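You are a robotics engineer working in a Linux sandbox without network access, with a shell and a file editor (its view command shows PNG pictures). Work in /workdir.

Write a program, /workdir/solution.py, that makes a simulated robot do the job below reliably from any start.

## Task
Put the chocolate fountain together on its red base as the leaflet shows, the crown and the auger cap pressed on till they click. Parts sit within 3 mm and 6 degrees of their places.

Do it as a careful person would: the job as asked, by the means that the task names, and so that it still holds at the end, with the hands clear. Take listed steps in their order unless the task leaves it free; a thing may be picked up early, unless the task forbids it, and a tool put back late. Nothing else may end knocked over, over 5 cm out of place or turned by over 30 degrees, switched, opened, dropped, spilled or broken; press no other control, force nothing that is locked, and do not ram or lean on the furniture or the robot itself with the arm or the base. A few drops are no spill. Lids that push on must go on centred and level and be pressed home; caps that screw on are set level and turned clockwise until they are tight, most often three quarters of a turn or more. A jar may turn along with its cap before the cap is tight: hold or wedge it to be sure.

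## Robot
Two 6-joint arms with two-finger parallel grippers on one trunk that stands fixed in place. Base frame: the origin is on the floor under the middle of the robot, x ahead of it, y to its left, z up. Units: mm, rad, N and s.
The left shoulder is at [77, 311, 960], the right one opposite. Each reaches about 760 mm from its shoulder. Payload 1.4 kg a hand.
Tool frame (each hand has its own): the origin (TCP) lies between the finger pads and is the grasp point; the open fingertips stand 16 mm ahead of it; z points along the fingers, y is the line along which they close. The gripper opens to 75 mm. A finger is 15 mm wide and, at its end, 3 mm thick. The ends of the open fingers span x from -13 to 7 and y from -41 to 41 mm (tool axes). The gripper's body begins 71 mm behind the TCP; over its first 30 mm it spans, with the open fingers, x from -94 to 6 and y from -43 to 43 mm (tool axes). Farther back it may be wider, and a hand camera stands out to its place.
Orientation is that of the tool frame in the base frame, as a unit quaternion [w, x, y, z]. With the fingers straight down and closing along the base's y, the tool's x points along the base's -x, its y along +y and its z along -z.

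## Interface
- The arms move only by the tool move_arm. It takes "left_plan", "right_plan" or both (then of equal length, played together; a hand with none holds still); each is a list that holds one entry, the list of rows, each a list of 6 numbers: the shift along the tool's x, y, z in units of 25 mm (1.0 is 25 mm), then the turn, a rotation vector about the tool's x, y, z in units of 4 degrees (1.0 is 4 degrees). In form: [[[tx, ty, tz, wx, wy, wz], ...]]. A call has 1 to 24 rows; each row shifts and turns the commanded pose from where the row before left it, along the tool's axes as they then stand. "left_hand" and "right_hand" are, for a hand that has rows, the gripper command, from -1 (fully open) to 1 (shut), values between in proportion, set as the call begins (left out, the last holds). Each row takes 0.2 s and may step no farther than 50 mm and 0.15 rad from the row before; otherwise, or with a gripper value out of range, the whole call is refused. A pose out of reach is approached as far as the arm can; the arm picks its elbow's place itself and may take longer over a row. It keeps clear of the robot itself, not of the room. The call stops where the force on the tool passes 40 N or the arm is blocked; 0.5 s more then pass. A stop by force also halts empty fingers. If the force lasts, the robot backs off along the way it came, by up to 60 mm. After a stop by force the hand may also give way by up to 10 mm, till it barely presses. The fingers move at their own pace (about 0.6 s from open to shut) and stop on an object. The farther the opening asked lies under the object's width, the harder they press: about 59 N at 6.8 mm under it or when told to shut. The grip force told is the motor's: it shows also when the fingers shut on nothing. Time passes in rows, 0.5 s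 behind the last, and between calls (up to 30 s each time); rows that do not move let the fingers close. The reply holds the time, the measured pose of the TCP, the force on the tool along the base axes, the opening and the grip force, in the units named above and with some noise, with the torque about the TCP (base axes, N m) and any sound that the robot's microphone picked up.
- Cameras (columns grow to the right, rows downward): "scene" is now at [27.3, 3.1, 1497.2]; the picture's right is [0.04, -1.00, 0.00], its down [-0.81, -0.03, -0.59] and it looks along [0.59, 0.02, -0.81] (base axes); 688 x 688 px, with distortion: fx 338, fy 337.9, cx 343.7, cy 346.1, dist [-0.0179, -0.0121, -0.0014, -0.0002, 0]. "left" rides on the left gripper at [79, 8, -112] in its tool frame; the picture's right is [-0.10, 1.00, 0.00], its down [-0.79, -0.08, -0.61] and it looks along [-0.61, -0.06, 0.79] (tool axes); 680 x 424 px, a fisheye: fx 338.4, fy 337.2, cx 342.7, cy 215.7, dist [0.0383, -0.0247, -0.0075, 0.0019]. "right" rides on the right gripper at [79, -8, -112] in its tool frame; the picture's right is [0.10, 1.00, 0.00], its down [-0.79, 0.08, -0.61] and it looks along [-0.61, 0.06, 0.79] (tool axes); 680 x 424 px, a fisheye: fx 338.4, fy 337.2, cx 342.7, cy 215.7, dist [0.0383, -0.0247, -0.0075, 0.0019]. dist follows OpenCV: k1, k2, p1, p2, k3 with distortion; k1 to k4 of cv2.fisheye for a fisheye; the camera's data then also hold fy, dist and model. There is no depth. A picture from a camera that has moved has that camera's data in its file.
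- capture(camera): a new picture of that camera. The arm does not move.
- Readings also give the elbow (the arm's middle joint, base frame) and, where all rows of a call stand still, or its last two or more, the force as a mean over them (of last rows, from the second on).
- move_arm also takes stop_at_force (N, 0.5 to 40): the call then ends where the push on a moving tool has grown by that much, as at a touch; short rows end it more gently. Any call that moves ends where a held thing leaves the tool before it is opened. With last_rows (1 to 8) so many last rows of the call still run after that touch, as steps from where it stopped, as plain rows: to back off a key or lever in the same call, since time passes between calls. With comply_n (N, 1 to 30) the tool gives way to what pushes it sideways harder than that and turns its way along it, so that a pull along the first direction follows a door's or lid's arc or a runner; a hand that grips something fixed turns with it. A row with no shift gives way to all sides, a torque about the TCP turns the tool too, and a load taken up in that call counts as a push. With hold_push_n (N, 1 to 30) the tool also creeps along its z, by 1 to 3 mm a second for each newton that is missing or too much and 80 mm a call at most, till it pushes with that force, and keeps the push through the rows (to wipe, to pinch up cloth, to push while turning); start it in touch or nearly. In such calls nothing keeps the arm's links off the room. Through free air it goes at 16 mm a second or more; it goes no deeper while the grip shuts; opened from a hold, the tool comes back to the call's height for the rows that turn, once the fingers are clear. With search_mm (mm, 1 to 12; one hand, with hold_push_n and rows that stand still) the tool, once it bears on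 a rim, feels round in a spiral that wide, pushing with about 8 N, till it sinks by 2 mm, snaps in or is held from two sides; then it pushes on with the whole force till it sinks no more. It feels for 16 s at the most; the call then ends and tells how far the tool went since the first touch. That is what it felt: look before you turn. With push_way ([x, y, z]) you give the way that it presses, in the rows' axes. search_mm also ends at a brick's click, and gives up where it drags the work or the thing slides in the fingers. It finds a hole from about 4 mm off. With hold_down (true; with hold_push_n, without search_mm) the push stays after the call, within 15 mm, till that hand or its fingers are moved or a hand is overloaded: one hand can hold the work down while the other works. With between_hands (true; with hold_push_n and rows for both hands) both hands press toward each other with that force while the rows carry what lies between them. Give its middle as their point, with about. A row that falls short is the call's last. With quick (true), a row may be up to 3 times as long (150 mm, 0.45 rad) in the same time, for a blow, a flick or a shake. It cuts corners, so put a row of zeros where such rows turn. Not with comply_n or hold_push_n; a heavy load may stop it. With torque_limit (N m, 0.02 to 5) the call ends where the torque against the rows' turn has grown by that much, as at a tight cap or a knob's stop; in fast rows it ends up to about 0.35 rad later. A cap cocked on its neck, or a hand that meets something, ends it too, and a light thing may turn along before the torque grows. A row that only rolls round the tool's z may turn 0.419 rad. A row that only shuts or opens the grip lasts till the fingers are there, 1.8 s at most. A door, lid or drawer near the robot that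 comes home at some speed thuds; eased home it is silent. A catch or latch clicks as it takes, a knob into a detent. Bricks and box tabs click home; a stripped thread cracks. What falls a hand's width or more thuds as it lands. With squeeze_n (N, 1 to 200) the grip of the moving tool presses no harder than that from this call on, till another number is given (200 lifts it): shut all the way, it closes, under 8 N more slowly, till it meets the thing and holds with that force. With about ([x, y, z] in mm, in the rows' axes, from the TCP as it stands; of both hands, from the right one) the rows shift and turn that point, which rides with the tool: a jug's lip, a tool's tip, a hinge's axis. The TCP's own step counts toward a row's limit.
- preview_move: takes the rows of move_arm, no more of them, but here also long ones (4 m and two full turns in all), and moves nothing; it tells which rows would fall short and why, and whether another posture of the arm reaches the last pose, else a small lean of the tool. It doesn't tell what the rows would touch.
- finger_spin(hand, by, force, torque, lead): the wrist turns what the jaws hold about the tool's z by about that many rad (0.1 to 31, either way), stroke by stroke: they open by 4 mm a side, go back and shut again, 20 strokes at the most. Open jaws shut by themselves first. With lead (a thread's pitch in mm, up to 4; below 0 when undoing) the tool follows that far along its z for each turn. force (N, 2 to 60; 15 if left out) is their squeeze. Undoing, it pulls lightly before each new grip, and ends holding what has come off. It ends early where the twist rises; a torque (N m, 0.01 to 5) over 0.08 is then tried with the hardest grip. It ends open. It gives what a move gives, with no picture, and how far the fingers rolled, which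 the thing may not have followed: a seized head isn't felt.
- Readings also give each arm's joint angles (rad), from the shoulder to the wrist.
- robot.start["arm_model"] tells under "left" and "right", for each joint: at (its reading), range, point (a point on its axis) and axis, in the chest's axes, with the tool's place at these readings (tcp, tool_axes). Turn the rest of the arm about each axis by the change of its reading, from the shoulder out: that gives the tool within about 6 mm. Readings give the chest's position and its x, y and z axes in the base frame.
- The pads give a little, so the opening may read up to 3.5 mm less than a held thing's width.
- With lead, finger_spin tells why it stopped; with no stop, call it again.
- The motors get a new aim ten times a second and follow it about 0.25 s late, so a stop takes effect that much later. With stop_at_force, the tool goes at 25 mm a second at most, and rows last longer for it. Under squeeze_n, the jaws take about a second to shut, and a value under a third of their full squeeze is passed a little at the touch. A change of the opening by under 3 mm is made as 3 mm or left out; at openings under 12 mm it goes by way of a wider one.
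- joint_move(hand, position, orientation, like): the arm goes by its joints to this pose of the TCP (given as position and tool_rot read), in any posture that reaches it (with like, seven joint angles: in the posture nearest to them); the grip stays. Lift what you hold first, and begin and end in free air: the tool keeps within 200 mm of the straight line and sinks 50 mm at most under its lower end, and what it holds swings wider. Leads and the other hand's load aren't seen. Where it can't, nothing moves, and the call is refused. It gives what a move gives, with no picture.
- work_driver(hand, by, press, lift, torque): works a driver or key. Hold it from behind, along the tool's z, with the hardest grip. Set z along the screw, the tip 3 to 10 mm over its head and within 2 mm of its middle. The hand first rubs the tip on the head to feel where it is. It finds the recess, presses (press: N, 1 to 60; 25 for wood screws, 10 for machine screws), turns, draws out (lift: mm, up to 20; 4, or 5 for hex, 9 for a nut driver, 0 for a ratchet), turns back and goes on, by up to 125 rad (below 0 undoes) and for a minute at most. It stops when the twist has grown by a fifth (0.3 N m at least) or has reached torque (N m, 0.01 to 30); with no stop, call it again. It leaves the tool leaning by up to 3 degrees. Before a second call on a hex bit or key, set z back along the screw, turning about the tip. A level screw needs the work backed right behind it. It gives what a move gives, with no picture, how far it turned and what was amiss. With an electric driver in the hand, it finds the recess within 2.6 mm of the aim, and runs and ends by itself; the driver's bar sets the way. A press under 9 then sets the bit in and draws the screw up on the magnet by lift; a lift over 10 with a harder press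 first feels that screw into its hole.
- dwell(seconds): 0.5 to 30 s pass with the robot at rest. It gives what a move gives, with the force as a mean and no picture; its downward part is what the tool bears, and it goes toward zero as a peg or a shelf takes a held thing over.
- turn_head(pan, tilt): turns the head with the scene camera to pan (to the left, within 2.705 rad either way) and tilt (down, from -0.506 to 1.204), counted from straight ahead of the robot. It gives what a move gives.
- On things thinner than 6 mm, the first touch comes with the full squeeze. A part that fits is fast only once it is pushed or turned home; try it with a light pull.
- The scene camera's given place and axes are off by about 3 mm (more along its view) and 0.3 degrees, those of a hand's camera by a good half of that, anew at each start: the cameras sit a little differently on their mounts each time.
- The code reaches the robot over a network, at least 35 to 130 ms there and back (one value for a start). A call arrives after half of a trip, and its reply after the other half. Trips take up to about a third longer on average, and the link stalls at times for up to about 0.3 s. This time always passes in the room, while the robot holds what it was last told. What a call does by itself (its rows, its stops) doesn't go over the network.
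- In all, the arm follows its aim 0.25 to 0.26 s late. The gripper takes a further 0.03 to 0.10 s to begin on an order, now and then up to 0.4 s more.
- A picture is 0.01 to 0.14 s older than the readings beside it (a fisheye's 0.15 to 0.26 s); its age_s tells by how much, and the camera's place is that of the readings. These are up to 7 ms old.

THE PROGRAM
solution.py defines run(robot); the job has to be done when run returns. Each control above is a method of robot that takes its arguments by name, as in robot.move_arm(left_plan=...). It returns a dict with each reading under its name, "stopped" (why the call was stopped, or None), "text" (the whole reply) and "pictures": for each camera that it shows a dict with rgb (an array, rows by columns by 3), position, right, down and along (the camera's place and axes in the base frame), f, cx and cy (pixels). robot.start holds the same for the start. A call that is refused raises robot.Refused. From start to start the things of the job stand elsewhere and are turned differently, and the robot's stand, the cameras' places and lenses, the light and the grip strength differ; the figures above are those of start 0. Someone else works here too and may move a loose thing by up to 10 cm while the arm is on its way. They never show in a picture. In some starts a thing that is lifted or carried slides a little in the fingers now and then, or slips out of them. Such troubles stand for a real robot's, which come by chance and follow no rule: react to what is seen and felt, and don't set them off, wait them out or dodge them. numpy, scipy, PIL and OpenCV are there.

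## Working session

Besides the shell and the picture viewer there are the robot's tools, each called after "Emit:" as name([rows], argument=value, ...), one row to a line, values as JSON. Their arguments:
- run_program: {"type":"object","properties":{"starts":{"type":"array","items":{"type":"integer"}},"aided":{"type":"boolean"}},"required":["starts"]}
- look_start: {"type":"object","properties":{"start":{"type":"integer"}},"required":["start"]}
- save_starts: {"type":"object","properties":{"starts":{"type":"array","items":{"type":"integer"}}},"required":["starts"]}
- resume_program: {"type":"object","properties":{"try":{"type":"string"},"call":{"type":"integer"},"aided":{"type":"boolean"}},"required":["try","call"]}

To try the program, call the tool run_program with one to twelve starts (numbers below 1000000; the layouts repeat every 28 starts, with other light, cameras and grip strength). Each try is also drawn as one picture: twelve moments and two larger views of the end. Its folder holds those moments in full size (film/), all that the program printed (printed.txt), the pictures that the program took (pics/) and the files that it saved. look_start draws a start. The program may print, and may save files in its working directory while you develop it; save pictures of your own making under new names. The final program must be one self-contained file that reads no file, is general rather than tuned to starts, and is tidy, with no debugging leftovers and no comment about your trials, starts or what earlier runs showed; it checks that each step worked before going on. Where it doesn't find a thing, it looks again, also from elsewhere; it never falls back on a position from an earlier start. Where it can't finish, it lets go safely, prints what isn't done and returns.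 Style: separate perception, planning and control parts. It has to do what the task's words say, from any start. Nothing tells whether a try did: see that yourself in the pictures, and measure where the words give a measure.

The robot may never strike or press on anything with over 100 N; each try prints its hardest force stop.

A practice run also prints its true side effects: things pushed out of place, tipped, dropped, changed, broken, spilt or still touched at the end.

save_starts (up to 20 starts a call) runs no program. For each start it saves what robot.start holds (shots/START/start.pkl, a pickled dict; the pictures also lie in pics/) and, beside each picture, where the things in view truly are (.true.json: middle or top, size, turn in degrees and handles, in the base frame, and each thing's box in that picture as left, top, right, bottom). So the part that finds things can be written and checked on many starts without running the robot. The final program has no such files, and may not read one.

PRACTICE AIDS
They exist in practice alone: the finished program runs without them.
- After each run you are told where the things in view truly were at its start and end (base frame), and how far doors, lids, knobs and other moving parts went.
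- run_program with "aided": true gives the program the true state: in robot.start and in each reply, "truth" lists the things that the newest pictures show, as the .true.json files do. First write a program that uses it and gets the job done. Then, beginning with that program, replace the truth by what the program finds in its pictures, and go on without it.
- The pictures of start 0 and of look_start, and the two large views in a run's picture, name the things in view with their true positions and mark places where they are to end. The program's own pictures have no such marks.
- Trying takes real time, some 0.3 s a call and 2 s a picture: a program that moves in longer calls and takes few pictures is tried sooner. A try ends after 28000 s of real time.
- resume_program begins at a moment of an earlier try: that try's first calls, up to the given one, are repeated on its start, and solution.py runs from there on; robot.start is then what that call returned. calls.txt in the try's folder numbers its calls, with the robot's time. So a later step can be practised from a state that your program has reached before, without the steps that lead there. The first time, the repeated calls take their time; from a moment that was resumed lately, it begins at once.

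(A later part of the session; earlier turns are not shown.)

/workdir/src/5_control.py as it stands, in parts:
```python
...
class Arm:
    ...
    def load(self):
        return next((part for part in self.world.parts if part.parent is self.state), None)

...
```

View /workdir/start0/pics/000_scene.png

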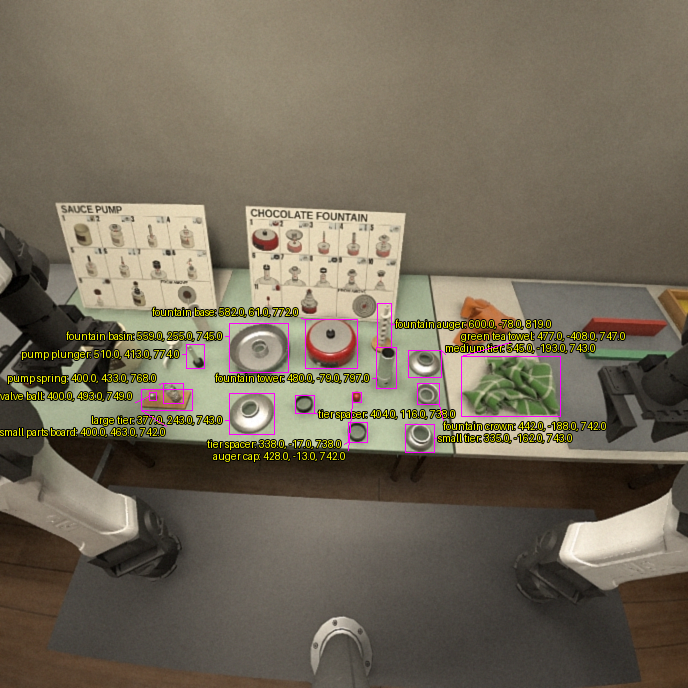

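```bash
cd /workdir; grep -v "^\[[0-9]*\]    see" runs/011_start0/trace.txt | cut -c1-210 | sed -n 1,130p
```

```text
[2]  travel left [ 319.8  449.3 1009.3] yaw -11 tilt 21
[4]  travel right [ 316.6 -450.7 1006. ] yaw 11 tilt 21
[7]  travel left [386.2 160.4 891. ] yaw -42 tilt 13
[10]  travel left [361.1  -3.3 887.7] yaw -5 tilt 11
[13]  travel left [439.3  36.3 889.8] yaw -77 tilt 12
[16]  travel left [ 324.1  449.6 1010.7] yaw -10 tilt 22
[18]  travel right [ 404.  -160.   908.9] yaw 32 tilt 3
[21]  travel right [362.5 -13.8 889.5] yaw 5 tilt 12
[24]  travel right [403.6 -81.3 930.6] yaw 64 tilt 12
[27]  travel right [ 321.4 -451.1 1011.6] yaw 11 tilt 22
[27] FOUND spa [335.9 -14.7 730. ] bsn [558.2 257.3 729.9] spa [402.9 118.3 730.1] cap [426.5 -11.2 729.9] lar [376.  245.3 730. ] cro [ 439.1 -186.3  730. ] bas [581.2  62.5 729.9] sml [ 332.1 -160.4  729.9] t
[27] PICK basin [558.2 257.3 729.9] left tilt 45 yaw -30 -> -60 cost 0.8
[29]  travel left [524.2 279.9 797.4] yaw -30 tilt 45
[49]  grip left 0 gap 43.6 at [554.1 257.9 756.3] lead [1.3 0.7 4.5]
[53] MOUNT basin
[55]  travel left [580.6  69.2 870.7] yaw -58 tilt 45
[57]  travel right [395.9 -94.9 906.4] yaw 42 tilt 42
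[59] h=113.9 off 1.6,1.3 ln -0.7,-1.0 lead 0.0,0.0,0.0 F 1,-1,-1 held 14.5,-0.3,22.3,45.0 | le bsn:59 bas:74 | ri bsn:74 bas:93
[62] h=89.0 off -0.2,-0.7 ln -0.2,-0.4 lead 0.0,0.0,0.0 F 1,0,-2 held 14.4,-0.3,22.3,45.0 | le bsn:57 bas:77 | ri !bsn:45 bas:88
[65] h=78.2 off 0.7,-1.1 ln -0.1,-0.4 lead 0.0,0.0,0.0 F 0,-0,-2 held 14.4,-0.3,22.3,45.0 | le bsn:59 bas:80 | ri bsn:57 bas:81
[68] h=74.8 off 0.4,-0.7 ln -0.1,-0.4 lead 0.3,0.4,-0.7 F -0,-0,-2 held 14.5,-0.4,22.3,45.0 | le bsn:57 bas:75 | ri bsn:55 bas:82
[71] h=71.2 off -0.3,-0.3 ln -0.1,-0.4 lead 1.2,0.6,0.2 F -3,-0,-1 held 14.5,-0.3,22.3,45.0 | le bsn:58 bas:74 | ri bsn:58 bas:79
[74] h=68.5 off 0.9,-1.2 ln -0.4,0.0 lead 1.1,1.5,-1.2 F -5,2,-1 held 14.4,-0.3,22.3,45.0 | le bsn:59 bas:66 | ri !bsn:45 bas:80
[77] h=66.2 off 0.4,-1.3 ln -0.5,0.1 lead 0.8,2.8,-1.9 F 1,-2,-1 held 14.4,-0.3,22.3,45.0 | le bsn:60 !bas:38 | ri bsn:62 bas:60
[77]  threaded
[80] h=63.9 off 0.7,-0.8 ln -0.7,0.5 lead 1.2,3.3,-4.3 F -4,0,-0 held 14.4,-0.3,22.4,45.0 | le bsn:58 bas:56 | ri bsn:62 bas:72
[83] h=59.5 off 0.9,-0.8 ln -0.5,0.4 lead 1.1,4.2,-4.9 F -3,-0,-0 held 14.4,-0.3,22.3,45.0 | le bsn:61 bas:59 | ri !bsn:45 bas:79
[86] h=59.1 off 1.0,-1.0 ln -0.5,0.4 lead 0.6,4.6,-9.6 F 0,-1,0 held 14.4,-0.3,22.3,45.1 | le bsn:63 !bas:45 | ri !bsn:45 bas:86
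[86]  sunk False
[89] h=59.6 off 0.5,-0.9 ln -0.4,0.4 lead 0.4,5.2,-1.2 F 1,-2,-2 held 14.5,-0.3,22.3,45.1 | le bsn:60 !bas:42 | ri bsn:57 bas:85
[90]  grip left 61.6 gap 61.6 at [578.6  66.9 815.8] lead [ 0.4  5.2 -1.2]
[93] STACK base [581.   62.6 729.9] | bsn [-0.3  0.2 59. ] 0.2
[93] PICK auger [598.7 -77.3 740.1] left tilt 55 yaw -36 -> -48 cost 0.3
[95]  travel right [ 320.7 -449.  1006.8] yaw 10 tilt 22
[97]  travel left [567. -48. 921.] yaw -36 tilt 56
[117]  grip left 0 gap 8.8 at [595.9 -76.3 883.3] lead [ 1.4 -0.8  6.3]
[121] MOUNT auger
[123]  travel left [578.8  63.8 992. ] yaw -48 tilt 55
[125]  travel right [494.6 -51.  938.9] yaw 54 tilt 42
[127] h=117.5 off -1.7,1.6 ln 0.5,-1.0 lead 0.0,0.0,0.0 F 1,-1,1 held 117.4,0.2,83.7,55.6 | le aug:106 | ri aug:91 bas:74
[130] h=95.6 off 0.1,-1.2 ln -0.3,0.2 lead 0.0,0.0,0.0 F 5,-1,1 held 117.3,0.2,83.8,55.4 | le aug:112 | ri aug:95 bas:76
[133] h=91.8 off -0.2,-0.1 ln -0.1,0.1 lead 0.0,0.0,0.0 F 0,-0,1 held 117.3,0.1,83.8,55.5 | le aug:105 | ri aug:85 bas:73
[136] h=87.6 off -0.2,0.1 ln -0.2,0.1 lead 0.7,-0.2,-0.0 F 1,-1,-1 held 117.3,0.1,83.8,55.4 | le aug:109 | ri aug:100 bas:83
[139] h=85.7 off 0.1,0.1 ln -0.3,0.3 lead 1.5,-0.5,-0.6 F -0,-0,0 held 117.3,0.1,83.8,55.3 | le aug:110 | ri aug:87 bas:75
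[142] h=79.5 off 0.3,-0.2 ln -0.4,0.4 lead 2.1,-0.1,-0.7 F -0,-1,2 held 117.2,0.1,83.9,55.3 | le aug:106 | ri aug:92 bas:70
[142]  threaded
[145] h=74.5 off 0.1,0.0 ln -0.3,0.4 lead 2.5,-1.0,-1.2 F 0,-0,1 held 117.1,0.1,84.0,55.3 | le aug:107 | ri aug:86 bas:77
[148] h=72.4 off 0.2,-1.0 ln -0.2,0.6 lead 3.0,-0.1,-4.3 F 4,-1,2 held 117.1,0.1,84.0,55.3 | le aug:104 | ri aug:88 bas:72
[151] h=72.1 off 0.8,-1.4 ln -0.4,0.7 lead 3.6,1.5,-8.9 F 2,-0,3 held 117.1,0.1,84.0,55.2 | le aug:101 | ri aug:91 bas:72
[151]  sunk False
[154] h=72.5 off -0.2,-0.7 ln -0.2,0.6 lead 4.0,1.1,-0.8 F -1,1,-1 held 117.1,0.1,84.0,55.2 | le aug:104 | ri aug:93 bas:74
[155]  grip left 28 gap 27.7 at [578.8  65.7 946.5] lead [ 4.   1.1 -0.8]
[158] STACK base [581.1  62.6 729.9] | bsn [-0.5  0.2 58.6] 0.2 | aug [-0.3 -0.3 72.7] 0.3
[158] PICK tower [477.6 -78.1 730.2] left tilt 58 yaw -42 -> -36 cost 0.3
[160]  travel right [ 323.6 -446.7 1009.4] yaw 11 tilt 23
[162]  travel left [446.5 -49.6 843.2] yaw -42 tilt 58
[182]  grip left 0 gap 33.9 at [477.6 -78.6 807.6] lead [2.9 0.3 3.1]
[186] MOUNT tower
[188]  travel left [ 577.5   66.1 1060.8] yaw -36 tilt 59
[190]  travel right [516.7 -67.8 931.7] yaw 65 tilt 41
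[192] h=253.4 off -4.1,0.7 ln -0.4,1.2 (g -0.3,0.5 -0.0,0.1) off -4.6,0.5 ln -0.9,1.2 lead 0.0,0.0,0.0 F -0,0,-1 held 66.8,0.1,39.7,58.3 | le tow:81 | ri bsn:72 aug:86
[195] h=232.5 off 1.1,1.5 ln -0.3,0.5 (g -0.2,0.5 -0.1,0.1) off -0.0,2.8 ln -0.8,0.6 lead 0.0,0.0,0.0 F 1,-1,-1 held 66.7,0.1,39.8,58.3 | le tow:82 | ri bsn:70 aug:86 tow:89
[198] h=208.2 off 1.2,0.2 ln -0.3,-0.0 (g -0.2,0.5 -0.1,0.1) off 0.6,1.6 ln -0.6,0.1 lead 0.0,0.0,0.0 F 2,0,-0 held 66.7,0.1,40.0,58.2 | le tow:84 | ri bsn:73 aug:76 tow:100
[201] h=200.2 off 0.2,-0.5 ln -0.2,-0.1 (g -0.2,0.5 -0.1,0.1) off -0.2,0.6 ln -0.5,0.1 lead 0.0,0.0,0.0 F 1,-0,-1 held 66.7,0.1,40.0,58.1 | le tow:87 | ri bsn:71 aug:81 tow:90
[204] h=196.2 off 0.2,-0.3 ln -0.4,-0.1 (g -0.2,0.5 -0.1,0.1) off -0.3,0.8 ln -0.7,0.1 lead -0.0,-0.9,-0.7 F 5,-1,0 held 66.7,0.1,40.0,58.1 | le tow:91 | ri bsn:71 aug:78 tow:83
[207] h=189.8 off -0.6,-0.0 ln -0.4,-0.1 (g -0.2,0.4 -0.0,0.1) off -1.1,0.8 ln -0.6,0.0 lead 1.0,-0.7,-0.9 F 0,-0,-1 held 66.7,0.1,40.1,58.1 | le tow:88 | ri bsn:69 tow:76 aug:72
[207]  threaded
[210] h=166.2 off 0.5,-1.0 ln 0.1,-0.1 (g -0.2,0.4 -0.0,0.1) off 0.5,0.1 ln -0.2,0.2 lead 0.0,0.0,0.0 F 2,0,-1 held 66.6,0.1,40.1,58.1 | le tow:88 | ri bsn:69 tow:67 aug:75
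[213] h=141.8 off 0.7,-1.2 ln 0.1,-0.1 (g -0.2,0.4 -0.0,0.1) off 0.9,-0.1 ln -0.1,0.2 lead 0.0,0.0,0.0 F 1,0,0 held 66.6,0.1,40.1,58.1 | le tow:91 | ri bsn:75 tow:78 aug:96
[216] h=116.9 off 0.8,-1.5 ln 0.1,-0.1 (g -0.2,0.4 -0.0,0.1) off 1.2,-0.4 ln -0.2,0.3 lead 0.0,0.0,0.0 F 5,-2,0 held 66.5,0.1,40.1,58.2 | le tow:90 bsn:83 | ri bsn:70 tow:74 aug:87
[219] h=94.1 off -0.9,-1.2 ln 0.3,-0.1 (g -0.2,0.4 -0.0,0.1) off -0.3,-0.9 ln -0.0,0.3 lead 0.0,0.0,0.0 F 1,-0,-0 held 66.6,0.1,40.0,58.2 | le tow:86 bsn:77 | ri bsn:73 tow:83
[222] h=90.5 off 0.4,-1.5 ln 0.2,-0.1 (g -0.2,0.4 -0.0,0.1) off 1.0,-0.9 ln -0.1,0.3 lead -0.2,0.7,-0.4 F 1,-1,-0 held 66.6,0.1,40.0,58.2 | le tow:84 bsn:75 | ri bsn:74 tow:76
[225] h=88.5 off -0.9,-1.3 ln 0.3,-0.1 (g -0.2,0.4 -0.0,0.1) off -0.3,-1.1 ln -0.0,0.3 lead 0.8,1.3,-0.0 F 1,0,-1 held 66.6,0.1,39.9,58.2 | le bsn:75 tow:82 | ri bsn:70 tow:71
[228] h=88.2 off -1.0,-1.3 ln 0.4,-0.1 (g -0.2,0.4 -0.0,0.1) off -0.4,-1.2 ln -0.0,0.3 lead 1.9,1.6,-0.6 F 1,-1,-0 held 66.6,0.1,39.9,58.3 | le bsn:70 tow:83 | ri bsn:72 tow:76
[231] h=87.8 off -0.6,0.2 ln 0.3,-0.1 (g -0.2,0.4 -0.0,0.1) off -0.5,0.2 ln -0.1,0.3 lead 2.7,1.0,-0.9 F 0,0,-0 held 66.6,0.1,39.9,58.3 | le bsn:71 tow:84 | ri bsn:71 tow:70
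[234] h=82.8 off -0.1,-0.1 ln 0.4,-0.1 (g -0.2,0.4 -0.0,0.1) off 0.2,0.1 ln 0.0,0.3 lead 2.8,1.3,-0.3 F -0,-1,-0 held 66.6,0.1,39.8,58.3 | le bsn:79 tow:83 | ri bsn:69 tow:78 !aug:37
[234]  threaded
[237] h=75.2 off 0.3,-0.2 ln 0.3,-0.1 (g -0.2,0.4 -0.0,0.1) off 0.6,0.1 ln 0.0,0.2 lead 2.6,1.4,-1.5 F 0,0,-0 held 66.6,0.1,39.8,58.3 | le bsn:72 tow:83 | ri bsn:72 tow:73 !aug:45
[240] h=72.7 off 1.4,-0.4 ln -0.1,-0.1 (g -0.2,0.4 -0.0,0.1) off 1.7,0.1 ln -0.4,0.1 lead 1.8,1.3,-4.1 F -3,2,2 held 66.7,0.1,39.8,58.3 | le bsn:75 tow:84 | ri bsn:72 tow:62 !aug:41
[243] h=72.7 off 3.1,-1.2 ln -0.9,0.2 (g -0.2,0.4 -0.0,0.1) off 3.4,-0.0 ln -1.2,0.1 lead 0.4,2.8,-9.7 F 1,-0,2 held 66.7,0.1,39.7,58.3 | le bsn:70 tow:82 | ri bsn:70 tow:53 !aug:5
[243]  sunk False
[246] h=73.3 off 0.2,-0.4 ln 0.3,-0.1 (g -0.2,0.4 -0.0,0.1) off 0.4,-0.2 ln -0.1,0.1 lead 0.4,3.2,-1.7 F 1,-0,-2 held 66.8,0.1,39.6,58.3 | le bsn:77 tow:79 | ri bsn:76 tow:59 !aug:45
[247]  grip left 53 gap 52.8 at [581.3  62.4 879.9] lead [ 0.4  3.2 -1.7]
[250] STACK base [581.1  62.6 729.9] | bsn [-0.4  0.4 58.6] 0.3 | aug [-0.2  0.3 72.9] 0.2 | tow [-1.1  1.  73.3] 0.3
[250] PICK large tier [376.  245.2 729.9] right tilt 54 yaw 60 -> 36 cost 0.5
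[252]  travel left [ 320.3  451.8 1010.6] yaw -10 tilt 22
[254]  travel right [354.5 211.1 803.5] yaw 61 tilt 55
[274]  grip right 0 gap 41.8 at [372.1 241.2 762.8] lead [1.3 3.4 2.3]
[278] MOUNT large tier
[280]  travel right [ 571.6   59.3 1015.8] yaw 37 tilt 55
[282]  travel left [516.  190.  954.7] yaw -66 tilt 41
[284] h=253.0 off -4.2,-2.0 ln 0.2,-0.6 (g -1.1,1.0 0.0,-0.0) lead 0.0,0.0,0.0 F -2,-2,-2 held 23.9,0.1,22.4,54.8 | ri lar:77 tow:75 | le tow:84 lar:82
[287] h=230.0 off 0.8,0.7 ln 0.2,-0.6 (g -1.0,1.0 -0.1,-0.1) lead 0.0,0.0,0.0 F 6,4,1 held 24.1,0.2,22.7,54.9 | ri lar:64 tow:97 | le tow:86 lar:94
[290] h=199.2 off -0.4,-0.0 ln 0.8,-0.3 (g -0.9,0.9 -0.1,-0.1) lead 0.0,0.0,0.0 F 6,4,1 held 24.2,0.2,22.7,54.9 | ri lar:71 tow:92 | le lar:83 tow:81
[293] h=193.1 off 0.3,-0.3 ln 0.7,-0.3 (g -0.9,0.9 -0.1,-0.1) lead 0.4,0.1,1.4 F 2,2,0 held 24.2,0.2,22.7,55.0 | ri lar:72 tow:92 | le lar:71 tow:76
[296] h=188.6 off 0.3,-0.7 ln 0.4,-0.0 (g -0.9,0.9 -0.0,-0.1) lead 0.9,0.3,-0.0 F -0,1,-1 held 24.2,0.2,22.6,55.0 | ri lar:76 tow:93/s8 | le lar:79 tow:78
[296]  threaded
[299] h=180.4 off 1.2,-0.2 ln -0.2,-0.3 (g -0.8,1.0 0.0,-0.2) lead 0.5,0.1,-6.0 F 0,0,-0 held 24.2,0.2,22.5,54.9 | ri lar:73 tow:86 | le lar:67 tow:75
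[302] h=167.6 off 0.7,-0.2 ln -0.4,-0.4 (g -0.8,1.0 0.0,-0.1) lead 1.0,0.2,-6.9 F -4,-3,-1 held 24.2,0.2,22.6,54.9 | ri lar:71 tow:73 | le lar:82 tow:81
[302]  sunk False
[305] h=166.4 off -0.6,-0.7 ln 0.0,-0.2 (g -0.9,1.0 -0.0,-0.1) lead 2.2,0.9,0.5 F 0,0,0 held 24.2,0.2,22.7,55.0 | ri lar:71 tow:74 | le lar:75 tow:84
[306]  grip right 60.5 gap 60.5 at [577.5  60.2 931.4] lead [2.2 0.9 0.5]
[309] STACK base [581.1  62.6 729.9] | bsn [-0.4  0.7 58.4] 0.1 | aug [-0.2  0.4 73. ] 0.2 | tow [-0.9  1.  73.3] 0.1 | lar [  0.3   0.7 168.7] 0.9
[309] PICK spacer [335.9 -14.8 729.9] left tilt 48 yaw -72 -> -48 cost 0.5
[311]  travel right [ 320.8 -452.4 1011.5] yaw 9 tilt 23
[313]  travel left [324.1  21.3 789.9] yaw -73 tilt 48
[333]  grip left 0 gap 41.8 at [332.9  -9.3 747.3] lead [ 4.3 -1.5  3. ]
[337] MOUNT spacer
[339]  travel left [ 576.6   66.6 1000.4] yaw -48 tilt 49
[341]  travel right [492.5 -49.  967.4] yaw 54 tilt 42
[343] h=253.5 off 1.3,-0.0 ln -1.3,0.7 (g -0.9,1.0 -0.1,-0.0) lead 0.0,0.0,0.0 F -2,1,-1 held 9.3,-0.2,15.4,47.3 | le spa:87 tow:60 | ri !tow:45 spa:98 spa:84
[346] h=230.1 off 0.2,0.7 ln 0.1,-0.1 (g -0.9,1.0 -0.1,-0.1) lead 0.0,0.0,0.0 F 2,-1,1 held 9.2,-0.2,15.5,47.3 | le spa:87 !tow:45 | ri !tow:44 spa:97 spa:81
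[349] h=210.8 off -0.8,0.4 ln 0.3,-0.2 (g -0.9,1.0 -0.1,-0.1) lead 0.0,0.0,0.0 F 1,0,0 held 9.2,-0.2,15.5,47.3 | le spa:81 !tow:31 | ri !tow:36 spa:97 spa:84
[352] h=208.4 off 0.3,-0.3 ln 0.0,0.0 (g -0.9,1.0 -0.1,-0.0) lead 0.1,0.2,-1.9 F 0,0,0 held 9.2,-0.2,15.6,47.3 | le spa:74 | ri !tow:37 spa:98 spa:82
[355] h=204.9 off 0.1,-0.2 ln 0.3,-0.1 (g -0.9,1.0 -0.1,-0.1) lead 0.0,0.2,-1.3 F -0,-0,1 held 9.2,-0.2,15.6,47.3 | le spa:83 !tow:24 | ri !tow:30 spa:95 spa:98
[358] h=198.2 off -0.0,-0.3 ln 0.3,-0.1 (g -0.9,1.0 -0.1,-0.1) lead 0.6,0.5,0.3 F 1,-1,0 held 9.2,-0.2,15.6,47.3 | le spa:82 !tow:24 | ri !tow:28 spa:95 spa:86
[358]  threaded
[361] h=186.9 off -0.3,-0.4 ln 0.2,-0.1 (g -0.9,1.0 -0.1,-0.1) lead 1.4,1.1,-2.4 F 0,0,0 held 9.2,-0.2,15.5,47.3 | le !tow:36 spa:80 | ri !tow:31 spa:97 spa:95
[364] h=172.9 off -0.2,-1.0 ln 0.1,-0.2 (g -0.9,1.2 -0.1,0.0) lead 1.8,0.5,-2.4 F 3,-0,0 held 9.2,-0.2,15.6,47.3 | le tow:55 | ri !tow:38 spa:97
[367] h=159.0 off -0.4,-0.7 ln 0.2,-0.3 (g -0.9,1.2 -0.1,0.1) lead 2.5,1.5,-2.9 F 1,-1,2 held 9.2,-0.2,15.5,47.3 | le !tow:41 | ri !tow:36 spa:97
[370] h=144.9 off 0.1,-0.9 ln 0.2,-0.2 (g -0.9,1.2 -0.1,0.1) lead 2.2,1.6,-3.3 F 4,-2,1 held 9.2,-0.2,15.5,47.3 | le !tow:29 spa:89 | ri !tow:38 spa:97 !spa:43
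[373] h=134.0 off -0.1,-0.9 ln 0.1,-0.2 (g -0.9,1.2 -0.1,0.1) lead 2.4,1.8,-3.9 F 2,-0,2 held 9.1,-0.2,15.4,47.4 | le !tow:22 spa:57 | ri !tow:34 spa:95 spa:100
[376] h=133.8 off 1.4,-1.9 ln -0.4,0.1 (g -0.9,1.2 -0.1,0.1) lead 1.5,3.3,-8.6 F -0,-0,3 held 9.1,-0.2,15.3,47.4 | le !tow:16 spa:53 | ri !tow:32 spa:95 spa:100
[376]  sunk False
[379] h=134.1 off 0.5,-0.9 ln -0.3,0.0 (g -0.9,1.2 -0.1,0.1) lead 1.2,4.0,-1.1 F 2,-1,-0 held 9.1,-0.2,15.4,47.5 | le !tow:21 spa:61 | ri !tow:32 spa:95 spa:100
[380]  grip left 61.6 gap 61.8 at [573.6  68.5 878.5] lead [ 1.2  4.  -1.1]
[383] STACK base [581.2  62.6 729.9] | bsn [-0.3  0.8 58.4] 0.1 | aug [-0.2  0.3 72.9] 0.1 | tow [-0.9  1.2 73.1] 0.1 | lar [  0.3   0.7 168.7] 0.8 | spa [ -1.9   1.7 133.8] 1.3
[383] PICK medium tier [ 542.6 -192.   729.9] left tilt 50 yaw -48 -> -48 cost 0.3
[385]  travel right [ 323.1 -445.5 1008.2] yaw 11 tilt 23
[387]  travel left [ 515.1 -158.1  804.2] yaw -48 tilt 50
```

```bash
cd /workdir; grep -v "^\[[0-9]*\]    see" runs/011_start0/trace.txt | cut -c1-200 | awk '/PICK crown/{f=1} f' | sed -e 's/(g [^)]*)//' | head -80; python3 - <<'E'
import pickle
L=pickle.load(open('/workdir/runs/011_start0/log.pkl','rb'))
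print(L[60][2]['text'] if L[60][0]=='move_arm' else L[61][2]['text'])
print([e[2]['time'] for e in L if e[0]=='move_arm'][-1])
print(L[0][2].keys())
E
```

```text
[599] PICK crown [ 439.  -186.3  730. ] left tilt 50 yaw -54 -> -48 cost 0.3
[601]  travel right [ 321.3 -446.6 1007.7] yaw 11 tilt 22
[603]  travel left [ 415.3 -151.4  804.2] yaw -54 tilt 50
[611] NOT SEEN
[623]  grip left 0 gap 54.3 at [ 436.  -182.1  761.7] lead [-0.8 -0.2  1. ]
[627] MOUNT crown
[629]  travel left [ 575.8   66.9 1009.7] yaw -48 tilt 50
[631]  travel right [ 492.5  -50.5 1003.6] yaw 54 tilt 41
[633] h=248.4 off -3.2,1.3 ln -0.3,0.7  lead 0.0,0.0,0.0 F 3,-1,0 held 21.9,-0.1,23.3,49.8 | le cro:69 tow:76 | ri cro:73 tow:55
[636] h=233.0 off 0.5,-0.4 ln -0.8,0.9  lead 0.0,0.0,0.0 F -4,1,-2 held 21.9,-0.1,23.3,49.8 | le cro:68 tow:69 | ri cro:82 !tow:45
[639] h=210.8 off 0.9,0.9 ln 0.3,-0.0  lead 0.0,0.0,0.0 F -0,0,1 held 22.0,-0.1,23.2,49.9 | le cro:67 tow:70 | ri cro:80 !tow:36
[642] h=205.3 off 0.5,0.6 ln 0.4,-0.1  lead -0.5,-0.6,0.9 F 1,-1,2 held 22.0,-0.0,23.1,49.9 | le cro:65 | ri cro:63 !tow:18
[645] h=205.4 off 0.1,-0.1 ln 0.4,-0.2  lead -0.5,-0.6,0.4 F 1,1,-0 held 22.1,-0.1,23.1,49.9 | le cro:65 | ri cro:65 !tow:18
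[648] h=199.5 off -0.6,0.1 ln 0.5,-0.2  lead 0.3,-0.7,0.7 F 1,-1,0 held 22.1,-0.1,23.1,49.9 | le cro:67 | ri cro:64 !tow:12
[648]  threaded
[651] h=197.6 off 0.4,-0.5 ln 0.2,-0.0  lead 0.1,-0.2,-2.3 F 0,-0,0 held 22.1,-0.1,23.0,49.9 | le cro:69 | ri cro:72 !tow:21
[654] h=197.3 off 2.4,-1.6 ln -0.6,0.4  lead -1.3,0.7,-7.7 F 2,-1,2 held 22.1,-0.1,23.0,49.9 | le cro:67 | ri cro:71 !tow:12
[657] h=196.7 off 1.1,-1.7 ln -0.9,0.7  lead -2.2,1.2,-12.6 F -2,1,2 held 22.1,-0.1,22.9,49.9 | le cro:67 | ri cro:67 !tow:42
[660] h=196.7 off 1.1,-1.6 ln -0.8,0.7  lead -2.6,2.1,-17.5 F -0,0,3 held 22.2,-0.1,22.8,49.9 | le cro:65 | ri cro:69 !tow:33
[663] h=196.8 off 1.0,-1.2 ln -0.7,0.7  lead -3.2,1.9,-22.4 F 2,-1,4 held 22.2,-0.1,22.8,50.0 | le cro:70 | ri cro:66 !tow:33
[666] h=196.6 off 1.0,-1.4 ln -0.5,0.5  lead -3.0,4.3,-26.9 F -4,1,4 held 22.2,-0.1,22.7,50.1 | le cro:70 | ri cro:71 !tow:27
[669] h=196.1 off 2.2,-2.3 ln -0.9,0.7  lead -4.7,6.0,-31.7 F -5,2,4 held 22.2,-0.1,22.7,50.1 | le cro:67 | ri cro:55 !tow:18
[672] h=196.0 off 2.0,-2.1 ln -0.8,0.7  lead -6.0,7.2,-37.2 F -1,1,4 held 22.3,-0.1,22.6,50.2 | le cro:68 | ri cro:56 !tow:18
[675] h=195.7 off 1.6,-1.8 ln -0.7,0.5  lead -7.1,8.5,-42.7 F -0,-0,6 held 22.3,-0.1,22.6,50.3 | le cro:71 | ri !cro:45 !tow:27
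[676]    !! move_arm None ['heard: snap']
[678] h=194.8 off 0.9,-1.7 ln -0.4,0.4  lead -7.6,9.6,-46.5 F -1,1,6 held 22.2,-0.1,22.6,50.5 | le cro:71 | ri !cro:44 !tow:35
[681] h=194.8 off 1.2,-1.8 ln -0.7,0.7  lead -8.1,10.5,-51.4 F 0,1,7 held 22.1,-0.1,22.5,50.5 | le cro:62 | ri !cro:40 !tow:30
[684] h=194.1 off 0.2,-2.3 ln -0.9,0.9  lead -7.4,12.1,-56.1 F -5,3,8 held 22.1,-0.1,22.5,50.6 | le cro:61 | ri !cro:38 !tow:29
[687] h=194.9 off 1.8,-1.1 ln -0.7,0.7  lead -8.4,12.2,-61.6 F 1,-0,10 held 22.1,-0.1,22.3,50.7 | le cro:59 | ri cro:58 !tow:30
[687]  sunk False
[696] h=198.0 off -2.6,2.5 ln 0.8,-0.5  lead 0.4,1.9,-0.1 F 3,-2,1 held 22.2,-0.1,22.4,50.3 | le cro:49 | ri cro:72 !tow:0
[697]  grip left 74 gap 74.4 at [576.4  67.6 958.7] lead [ 0.4  1.9 -0.1]
[700] STACK base [581.2  62.6 729.9] | bsn [-0.3  0.9 58. ] 1.0 | aug [-0.3  0.3 73. ] 0.2 | tow [-0.7  1.3 73.1] 0.5 | lar [ -0.3   0.6 169.4] 1.1 | spa [ -0.7  -0.  133.5] 0.7 | med [ -0.4  -0.5 137
[700] PICK cap [426.5 -11.2 730. ] left tilt 48 yaw -42 -> -48 cost 0.2
[702]  travel right [ 324.5 -447.8 1008.4] yaw 10 tilt 23
[704]  travel left [397.2  17.5 796. ] yaw -42 tilt 48
[724]  grip left 0 gap 20.7 at [422.9  -7.6 751. ] lead [0.5 0.5 3. ]
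[728] MOUNT cap
[730]  travel left [ 577.3   66.7 1005.3] yaw -48 tilt 49
[732]  travel right [ 491.6  -50.  1023.7] yaw 54 tilt 41
[734] h=254.3 off 0.5,0.9 ln -1.2,0.8  lead 0.0,0.0,0.0 F -3,1,-1 held 12.8,-0.3,17.9,47.4 | le cap:100 aug:67 | ri aug:97 cap:75
[737] h=240.2 off 0.6,0.7 ln 0.1,0.4  lead 0.0,0.0,0.0 F 1,0,0 held 12.7,-0.3,18.0,47.4 | le cap:94 aug:60 | ri aug:72 !cap:45
[740] h=232.3 off -0.6,0.1 ln 0.5,0.4  lead 0.8,-0.3,3.6 F -5,1,-1 held 12.7,-0.3,18.0,47.3 | le cap:92 aug:74 | ri !cap:45 aug:77
[743] h=226.6 off -0.3,-0.7 ln 0.5,0.4  lead 1.3,0.2,1.5 F 2,-2,1 held 12.7,-0.3,17.9,47.4 | le cap:94 aug:75 | ri cap:61 !aug:36
[746] h=223.9 off -0.9,-0.5 ln 0.8,0.3  lead 2.5,-0.0,2.9 F -1,0,-0 held 12.8,-0.3,17.8,47.6 | le cap:96 !aug:45 | ri cap:87
[746]  threaded
[749] h=220.7 off 2.5,-0.1 ln -0.0,0.0  lead 0.8,0.4,0.8 F 5,-1,2 held 12.9,-0.3,17.8,47.6 | le cap:89 !aug:0 | ri cap:74
[752] h=220.0 off 2.6,-0.3 ln -0.9,0.1  lead -0.4,0.9,-4.0 F 2,0,3 held 12.9,-0.3,17.7,47.7 | le cap:91 | ri cap:75
[755] h=219.6 off 2.2,-1.1 ln -1.2,0.2  lead -1.4,1.6,-8.6 F 3,-1,4 held 12.9,-0.2,17.7,47.7 | le cap:92 | ri cap:62
[758] h=219.7 off 1.2,-0.9 ln -1.2,0.2  lead -1.2,2.1,-13.5 F -2,1,2 held 12.9,-0.2,17.6,47.7 | le cap:91 | ri cap:79
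[761] h=219.8 off 1.1,-0.6 ln -0.7,-0.0  lead -1.5,2.5,-18.4 F -6,2,1 held 13.0,-0.2,17.6,47.8 | le cap:98 | ri cap:83
[764] h=219.8 off 1.7,-1.0 ln -0.9,0.1  lead -3.2,2.1,-23.2 F -6,3,2 held 13.0,-0.2,17.6,47.8 | le cap:89 | ri cap:92
[767] h=219.7 off 3.0,-2.1 ln -1.4,0.5  lead -5.4,2.9,-28.6 F 2,0,5 held 13.0,-0.2,17.6,47.8 | le cap:93 | ri cap:87
[770] h=219.3 off 1.5,-1.4 ln -1.0,0.2  lead -5.5,4.0,-32.9 F -4,2,5 held 13.0,-0.2,17.6,47.8 | le cap:87 | ri cap:71
[773] h=219.1 off 1.2,-0.1 ln -0.8,0.2  lead -6.3,4.1,-37.7 F -4,2,4 held 13.0,-0.2,17.5,47.8 | le cap:93 | ri cap:83
[776] h=219.1 off 3.3,-0.5 ln -1.3,0.3  lead -8.4,5.3,-43.0 F -0,-0,6 held 13.0,-0.2,17.5,47.8 | le cap:91 | ri cap:92
[779] h=218.2 off 1.8,-0.1 ln -1.0,0.1  lead -9.2,5.3,-47.5 F -4,1,5 held 13.0,-0.2,17.5,47.8 | le cap:93 | ri !cap:45
[782] h=217.8 off 1.8,-0.4 ln -0.9,0.1  lead -10.0,5.9,-52.2 F -2,2,6 held 13.0,-0.2,17.5,47.8 | le cap:93 | ri !cap:45
[783]    !! move_arm None ['heard: snap']
[785] h=216.3 off 0.6,-0.5 ln -0.7,0.1  lead -10.1,6.0,-56.3 F -2,2,8 held 13.0,-0.2,17.5,47.8 | le cap:93 | ri !cap:42
[788] h=215.8 off 0.3,-1.3 ln -0.9,0.4  lead -9.5,6.9,-61.6 F 3,0,10 held 13.0,-0.2,17.5,47.8 | le cap:95 | ri !cap:45
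[788]  sunk False
[797] h=219.4 off -3.2,1.9 ln 1.2,-0.5  lead -4.1,2.1,-0.6 F -0,-0,-3 held 13.0,-0.2,17.6,47.7 | le cap:95 | ri cap:96
[798]  grip left 39.2 gap 39.6 at [567.6  71.2 967.6] lead [-4.1  2.1 -0.6]
[801] STACK base [581.2  62.5 729.9] | bsn [ 0.2  0.7 57.9] 1.3 | aug [-0.4  0.3 73. ] 0.1 | tow [-0.8  1.3 73.1] 0.5 | lar [ -0.4   0.7 169.4] 1.1 | spa [ -0.5   0.5 133.4] 0.5 | med [ -1.4   0.6 137
[803]  travel left [ 321.5  450.8 1012.3] yaw -11 tilt 23
[805]  travel right [ 325.9 -447.3 1009. ] yaw 11 tilt 22
time: 73.1
left_position: [578.7, 57.1, 862.4]
left_tool_rot: [0.377, 0.461, 0.783, -0.18]
left_force: [0.9, 0.1, -2.2]
left_ft_torque: [0.01, 0.0, 0.0]
left_finger_gap: 43.6
left_grip_force: 58.4
left_joint angles: [0.342, 0.77, 0.0, 1.414, 0.204, 1.103, -0.534]
left_elbow: [251.9, 232.1, 1149.9]
right_position: [401.0, -98.6, 899.6]
right_tool_rot: [0.311, -0.328, 0.881, 0.136]
right_force: [0.5, -0.1, 0.3]
right_ft_torque: [-0.03, 0.03, -0.01]
right_finger_gap: 75.0
right_grip_force: 0.1
right_joint angles: [0.473, 0.126, 0.0, 2.129, 0.216, 1.384, -0.175]
right_elbow: [106.9, -276.0, 1222.0]
left joints allow a turn about the tool's z of: [1.396, -2.618]
chest position: [0.1, 0.1, 959.9]
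chest axes: [[1.0, 0.0, 0.0], [0.0, 1.0, 0.0], [0.0, 0.0, 1.0]]
head pan, tilt: [0.042, 0.939]
642.2
dict_keys(['stopped', 'text', 'time', 'left_position', 'left_tool_rot', 'left_force', 'left_ft_torque', 'left_finger_gap', 'left_grip_force', 'left_joint angles', 'left_elbow', 'right_position', 'right_tool_rot', 'right_force', 'right_ft_torque', 'right_finger_gap', 'right_grip_force', 'right_joint angles', 'right_elbow', 'chest position', 'chest axes', 'head pan, tilt', 'pictures', 'arm_model'])
```

View /workdir/runs/011_start0/film.png

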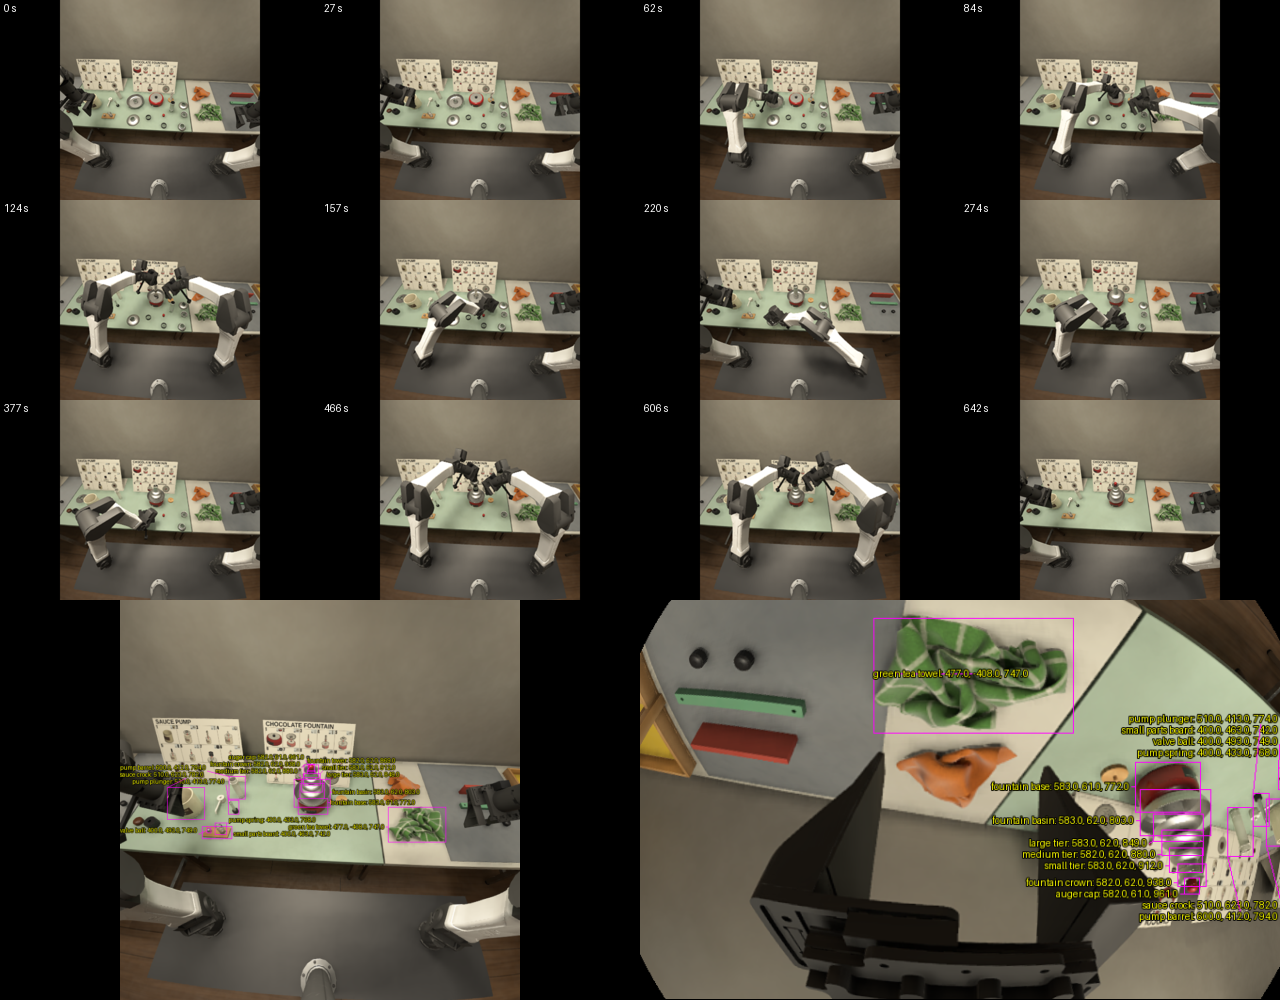

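```bash
cd /workdir; cat dev/ov.py dev/t_q.py dev/t_plan.py; export OMP_NUM_THREADS=1 OPENBLAS_NUM_THREADS=1; cd dev; python3 ov.py 011 64,65,64r,65r 3 basin 800 520
```

```text
"ov.py run n1,n2 [k] [kind w h] : overlays after fit; suffix r = raw, p = prior"
from lib import *
run=sys.argv[1]; k=float(sys.argv[3]) if len(sys.argv)>3 else 1; ims=[]
for n in sys.argv[2].split(','):
    mode=n[-1] if n[-1] in 'rp' else ''; W,v=load(run,int(n.rstrip('rp')))
    if mode=='p':
        fits={}
        if v.camera in SIDES: W.arms[v.camera].move_to(v.given@inverse(W.arms[v.camera].mount))
    else: fits=W.observe(v)
    print(n,v.camera,' '.join('%s%s:%d/%.2f'%('' if f.good else '!',p.kind,f.points,f.quality) for p,f in fits.items()))
    im=overlay(W,v,fits,k,dots=mode!='r')
    if len(sys.argv)>4: im=crop_to(W,v,im,sys.argv[4],k,(int(sys.argv[5]),int(sys.argv[6])))
    cv2.putText(im,n,(4,14),0,0.5,(0,255,0),1,cv2.LINE_AA); ims.append(im)
sheet(ims,max(1,min(len(ims),1500//ims[0].shape[1])),'/workdir/dev/a.png')
"t_q.py runs [stride]: quality of true and displaced parts"
from lib import *
import collections
G=collections.defaultdict(list);B=collections.defaultdict(list); rng=np.random.default_rng(0)
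for run in sys.argv[1].split(','):
    d,L,S=getrun(run)
    for n in sorted(S)[3::int(sys.argv[2]) if len(sys.argv)>2 else 1]:
        if L[n][0]!='capture': continue
        W,v=load(run,n); fits=W.observe(v); hidden=W.hider(W.pose(v)[:3,3])
        for p,f in fits.items():
            px=np.linalg.norm(W.pose(p)[:3,3]-W.pose(v)[:3,3])
            key=(p.kind,'near' if px<230 else 'far'); G[key].append((f.quality,f.good))
            m,c,nom=W.belief.mean.copy(),W.belief.cov.copy(),p.nominal
            a=rng.uniform(0,7); W.put(p,frame(rng.uniform(25,60)*np.array([np.cos(a),np.sin(a),0]))@W.pose(p),ON_TABLE,p.parent)
            f=W.fit(v,p,W.hider(W.pose(v)[:3,3]))
            if f: B[key].append((f.quality,f.good))
            W.belief.mean,W.belief.cov,p.nominal=m,c,nom
for k in sorted(G):
    g=np.array(G[k]);b=np.array(B[k] or [(0,0)])
    print('%-12s %-5s n=%3d'%(*k,len(g)),np.percentile(g[:,0],[0,10,50]),'good %.2f'%g[:,1].mean(),' displaced',np.percentile(b[:,0],[50,90,100]),'good %.2f'%b[:,1].mean())
from lib import *
for n in map(int,sys.argv[1].split(',')):
    s=pickle.load(open(f'/workdir/shots/{n}/start.pkl','rb')); W=World(s); v=View('scene',s['pictures']['scene'])
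    tp=truth_parts(json.load(open(f'/workdir/shots/{n}/pics/000_scene.true.json'))['things'])
    for k,p in tp: W.put(Part(k),frame(p),ON_TABLE)
    for p in W.parts:
        if p.kind=='auger': p_st=[q for q in W.parts if q.kind=='stand'][0]; W.put(p,W.pose(p),ON_TABLE,p_st)
    P=Planner(W)
    if n==0:
        for sd in SIDES: print(W.arms[sd].kinematics.limits.T, W.arms[sd].q)
    kinds=[p.kind for p in W.parts]
    if 'base' not in kinds: print(n,'no base'); continue
    base=[p for p in W.parts if p.kind=='base'][0]; stack=[base]; out=[]; t=time.time()
    foot=W.pose(base)[:3,3]
    # leaflet as clutter
    H=np.zeros((120,207)); i=int((foot[0]+100-130)/6); j=int((foot[1]+620)/6); H[-1,-1]=10
    P.clutter=Clutter(Survey.AREA[0],H,np.ones(H.shape,bool))
    for st in LEAFLET:
        c=[p for p in W.parts if p.kind==st.kind and p not in stack]
        if not c: out.append(st.kind[:3]+':?'); continue
        o=P.transfers(c[0],st,stack)
        out.append('%s:%s'%(st.kind[:3],'%s%d %.1f'%(o[0].side[0],round(o[0].tilt/DEG),o[0].cost) if o else 'NONE%s'%W.pose(c[0])[:2,3].round()))
        W.put(c[0],frame(foot+UP*st.seat),ON_TABLE,base); stack.append(c[0])
    print(n,foot[:2],'%.0fs'%(time.time()-t),' | '.join(out),flush=True)
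64 left basin:600/0.59 base:173/0.80 tower:156/0.73 small tier:119/0.81 crown:63/0.57 cap:46/1.00
65 right tower:176/0.80 basin:167/0.57 large tier:142/0.83 base:94/0.81 medium tier:93/0.92 auger:90/1.02 spacer:74/0.93 stand:72/0.97 cap:38/1.00 spacer:14/1.00
64r left basin:600/0.59 base:173/0.80 tower:156/0.73 small tier:119/0.81 crown:63/0.57 cap:46/1.00
65r right tower:176/0.80 basin:167/0.57 large tier:142/0.83 base:94/0.81 medium tier:93/0.92 auger:90/1.02 spacer:74/0.93 stand:72/0.97 cap:38/1.00 spacer:14/1.00
```

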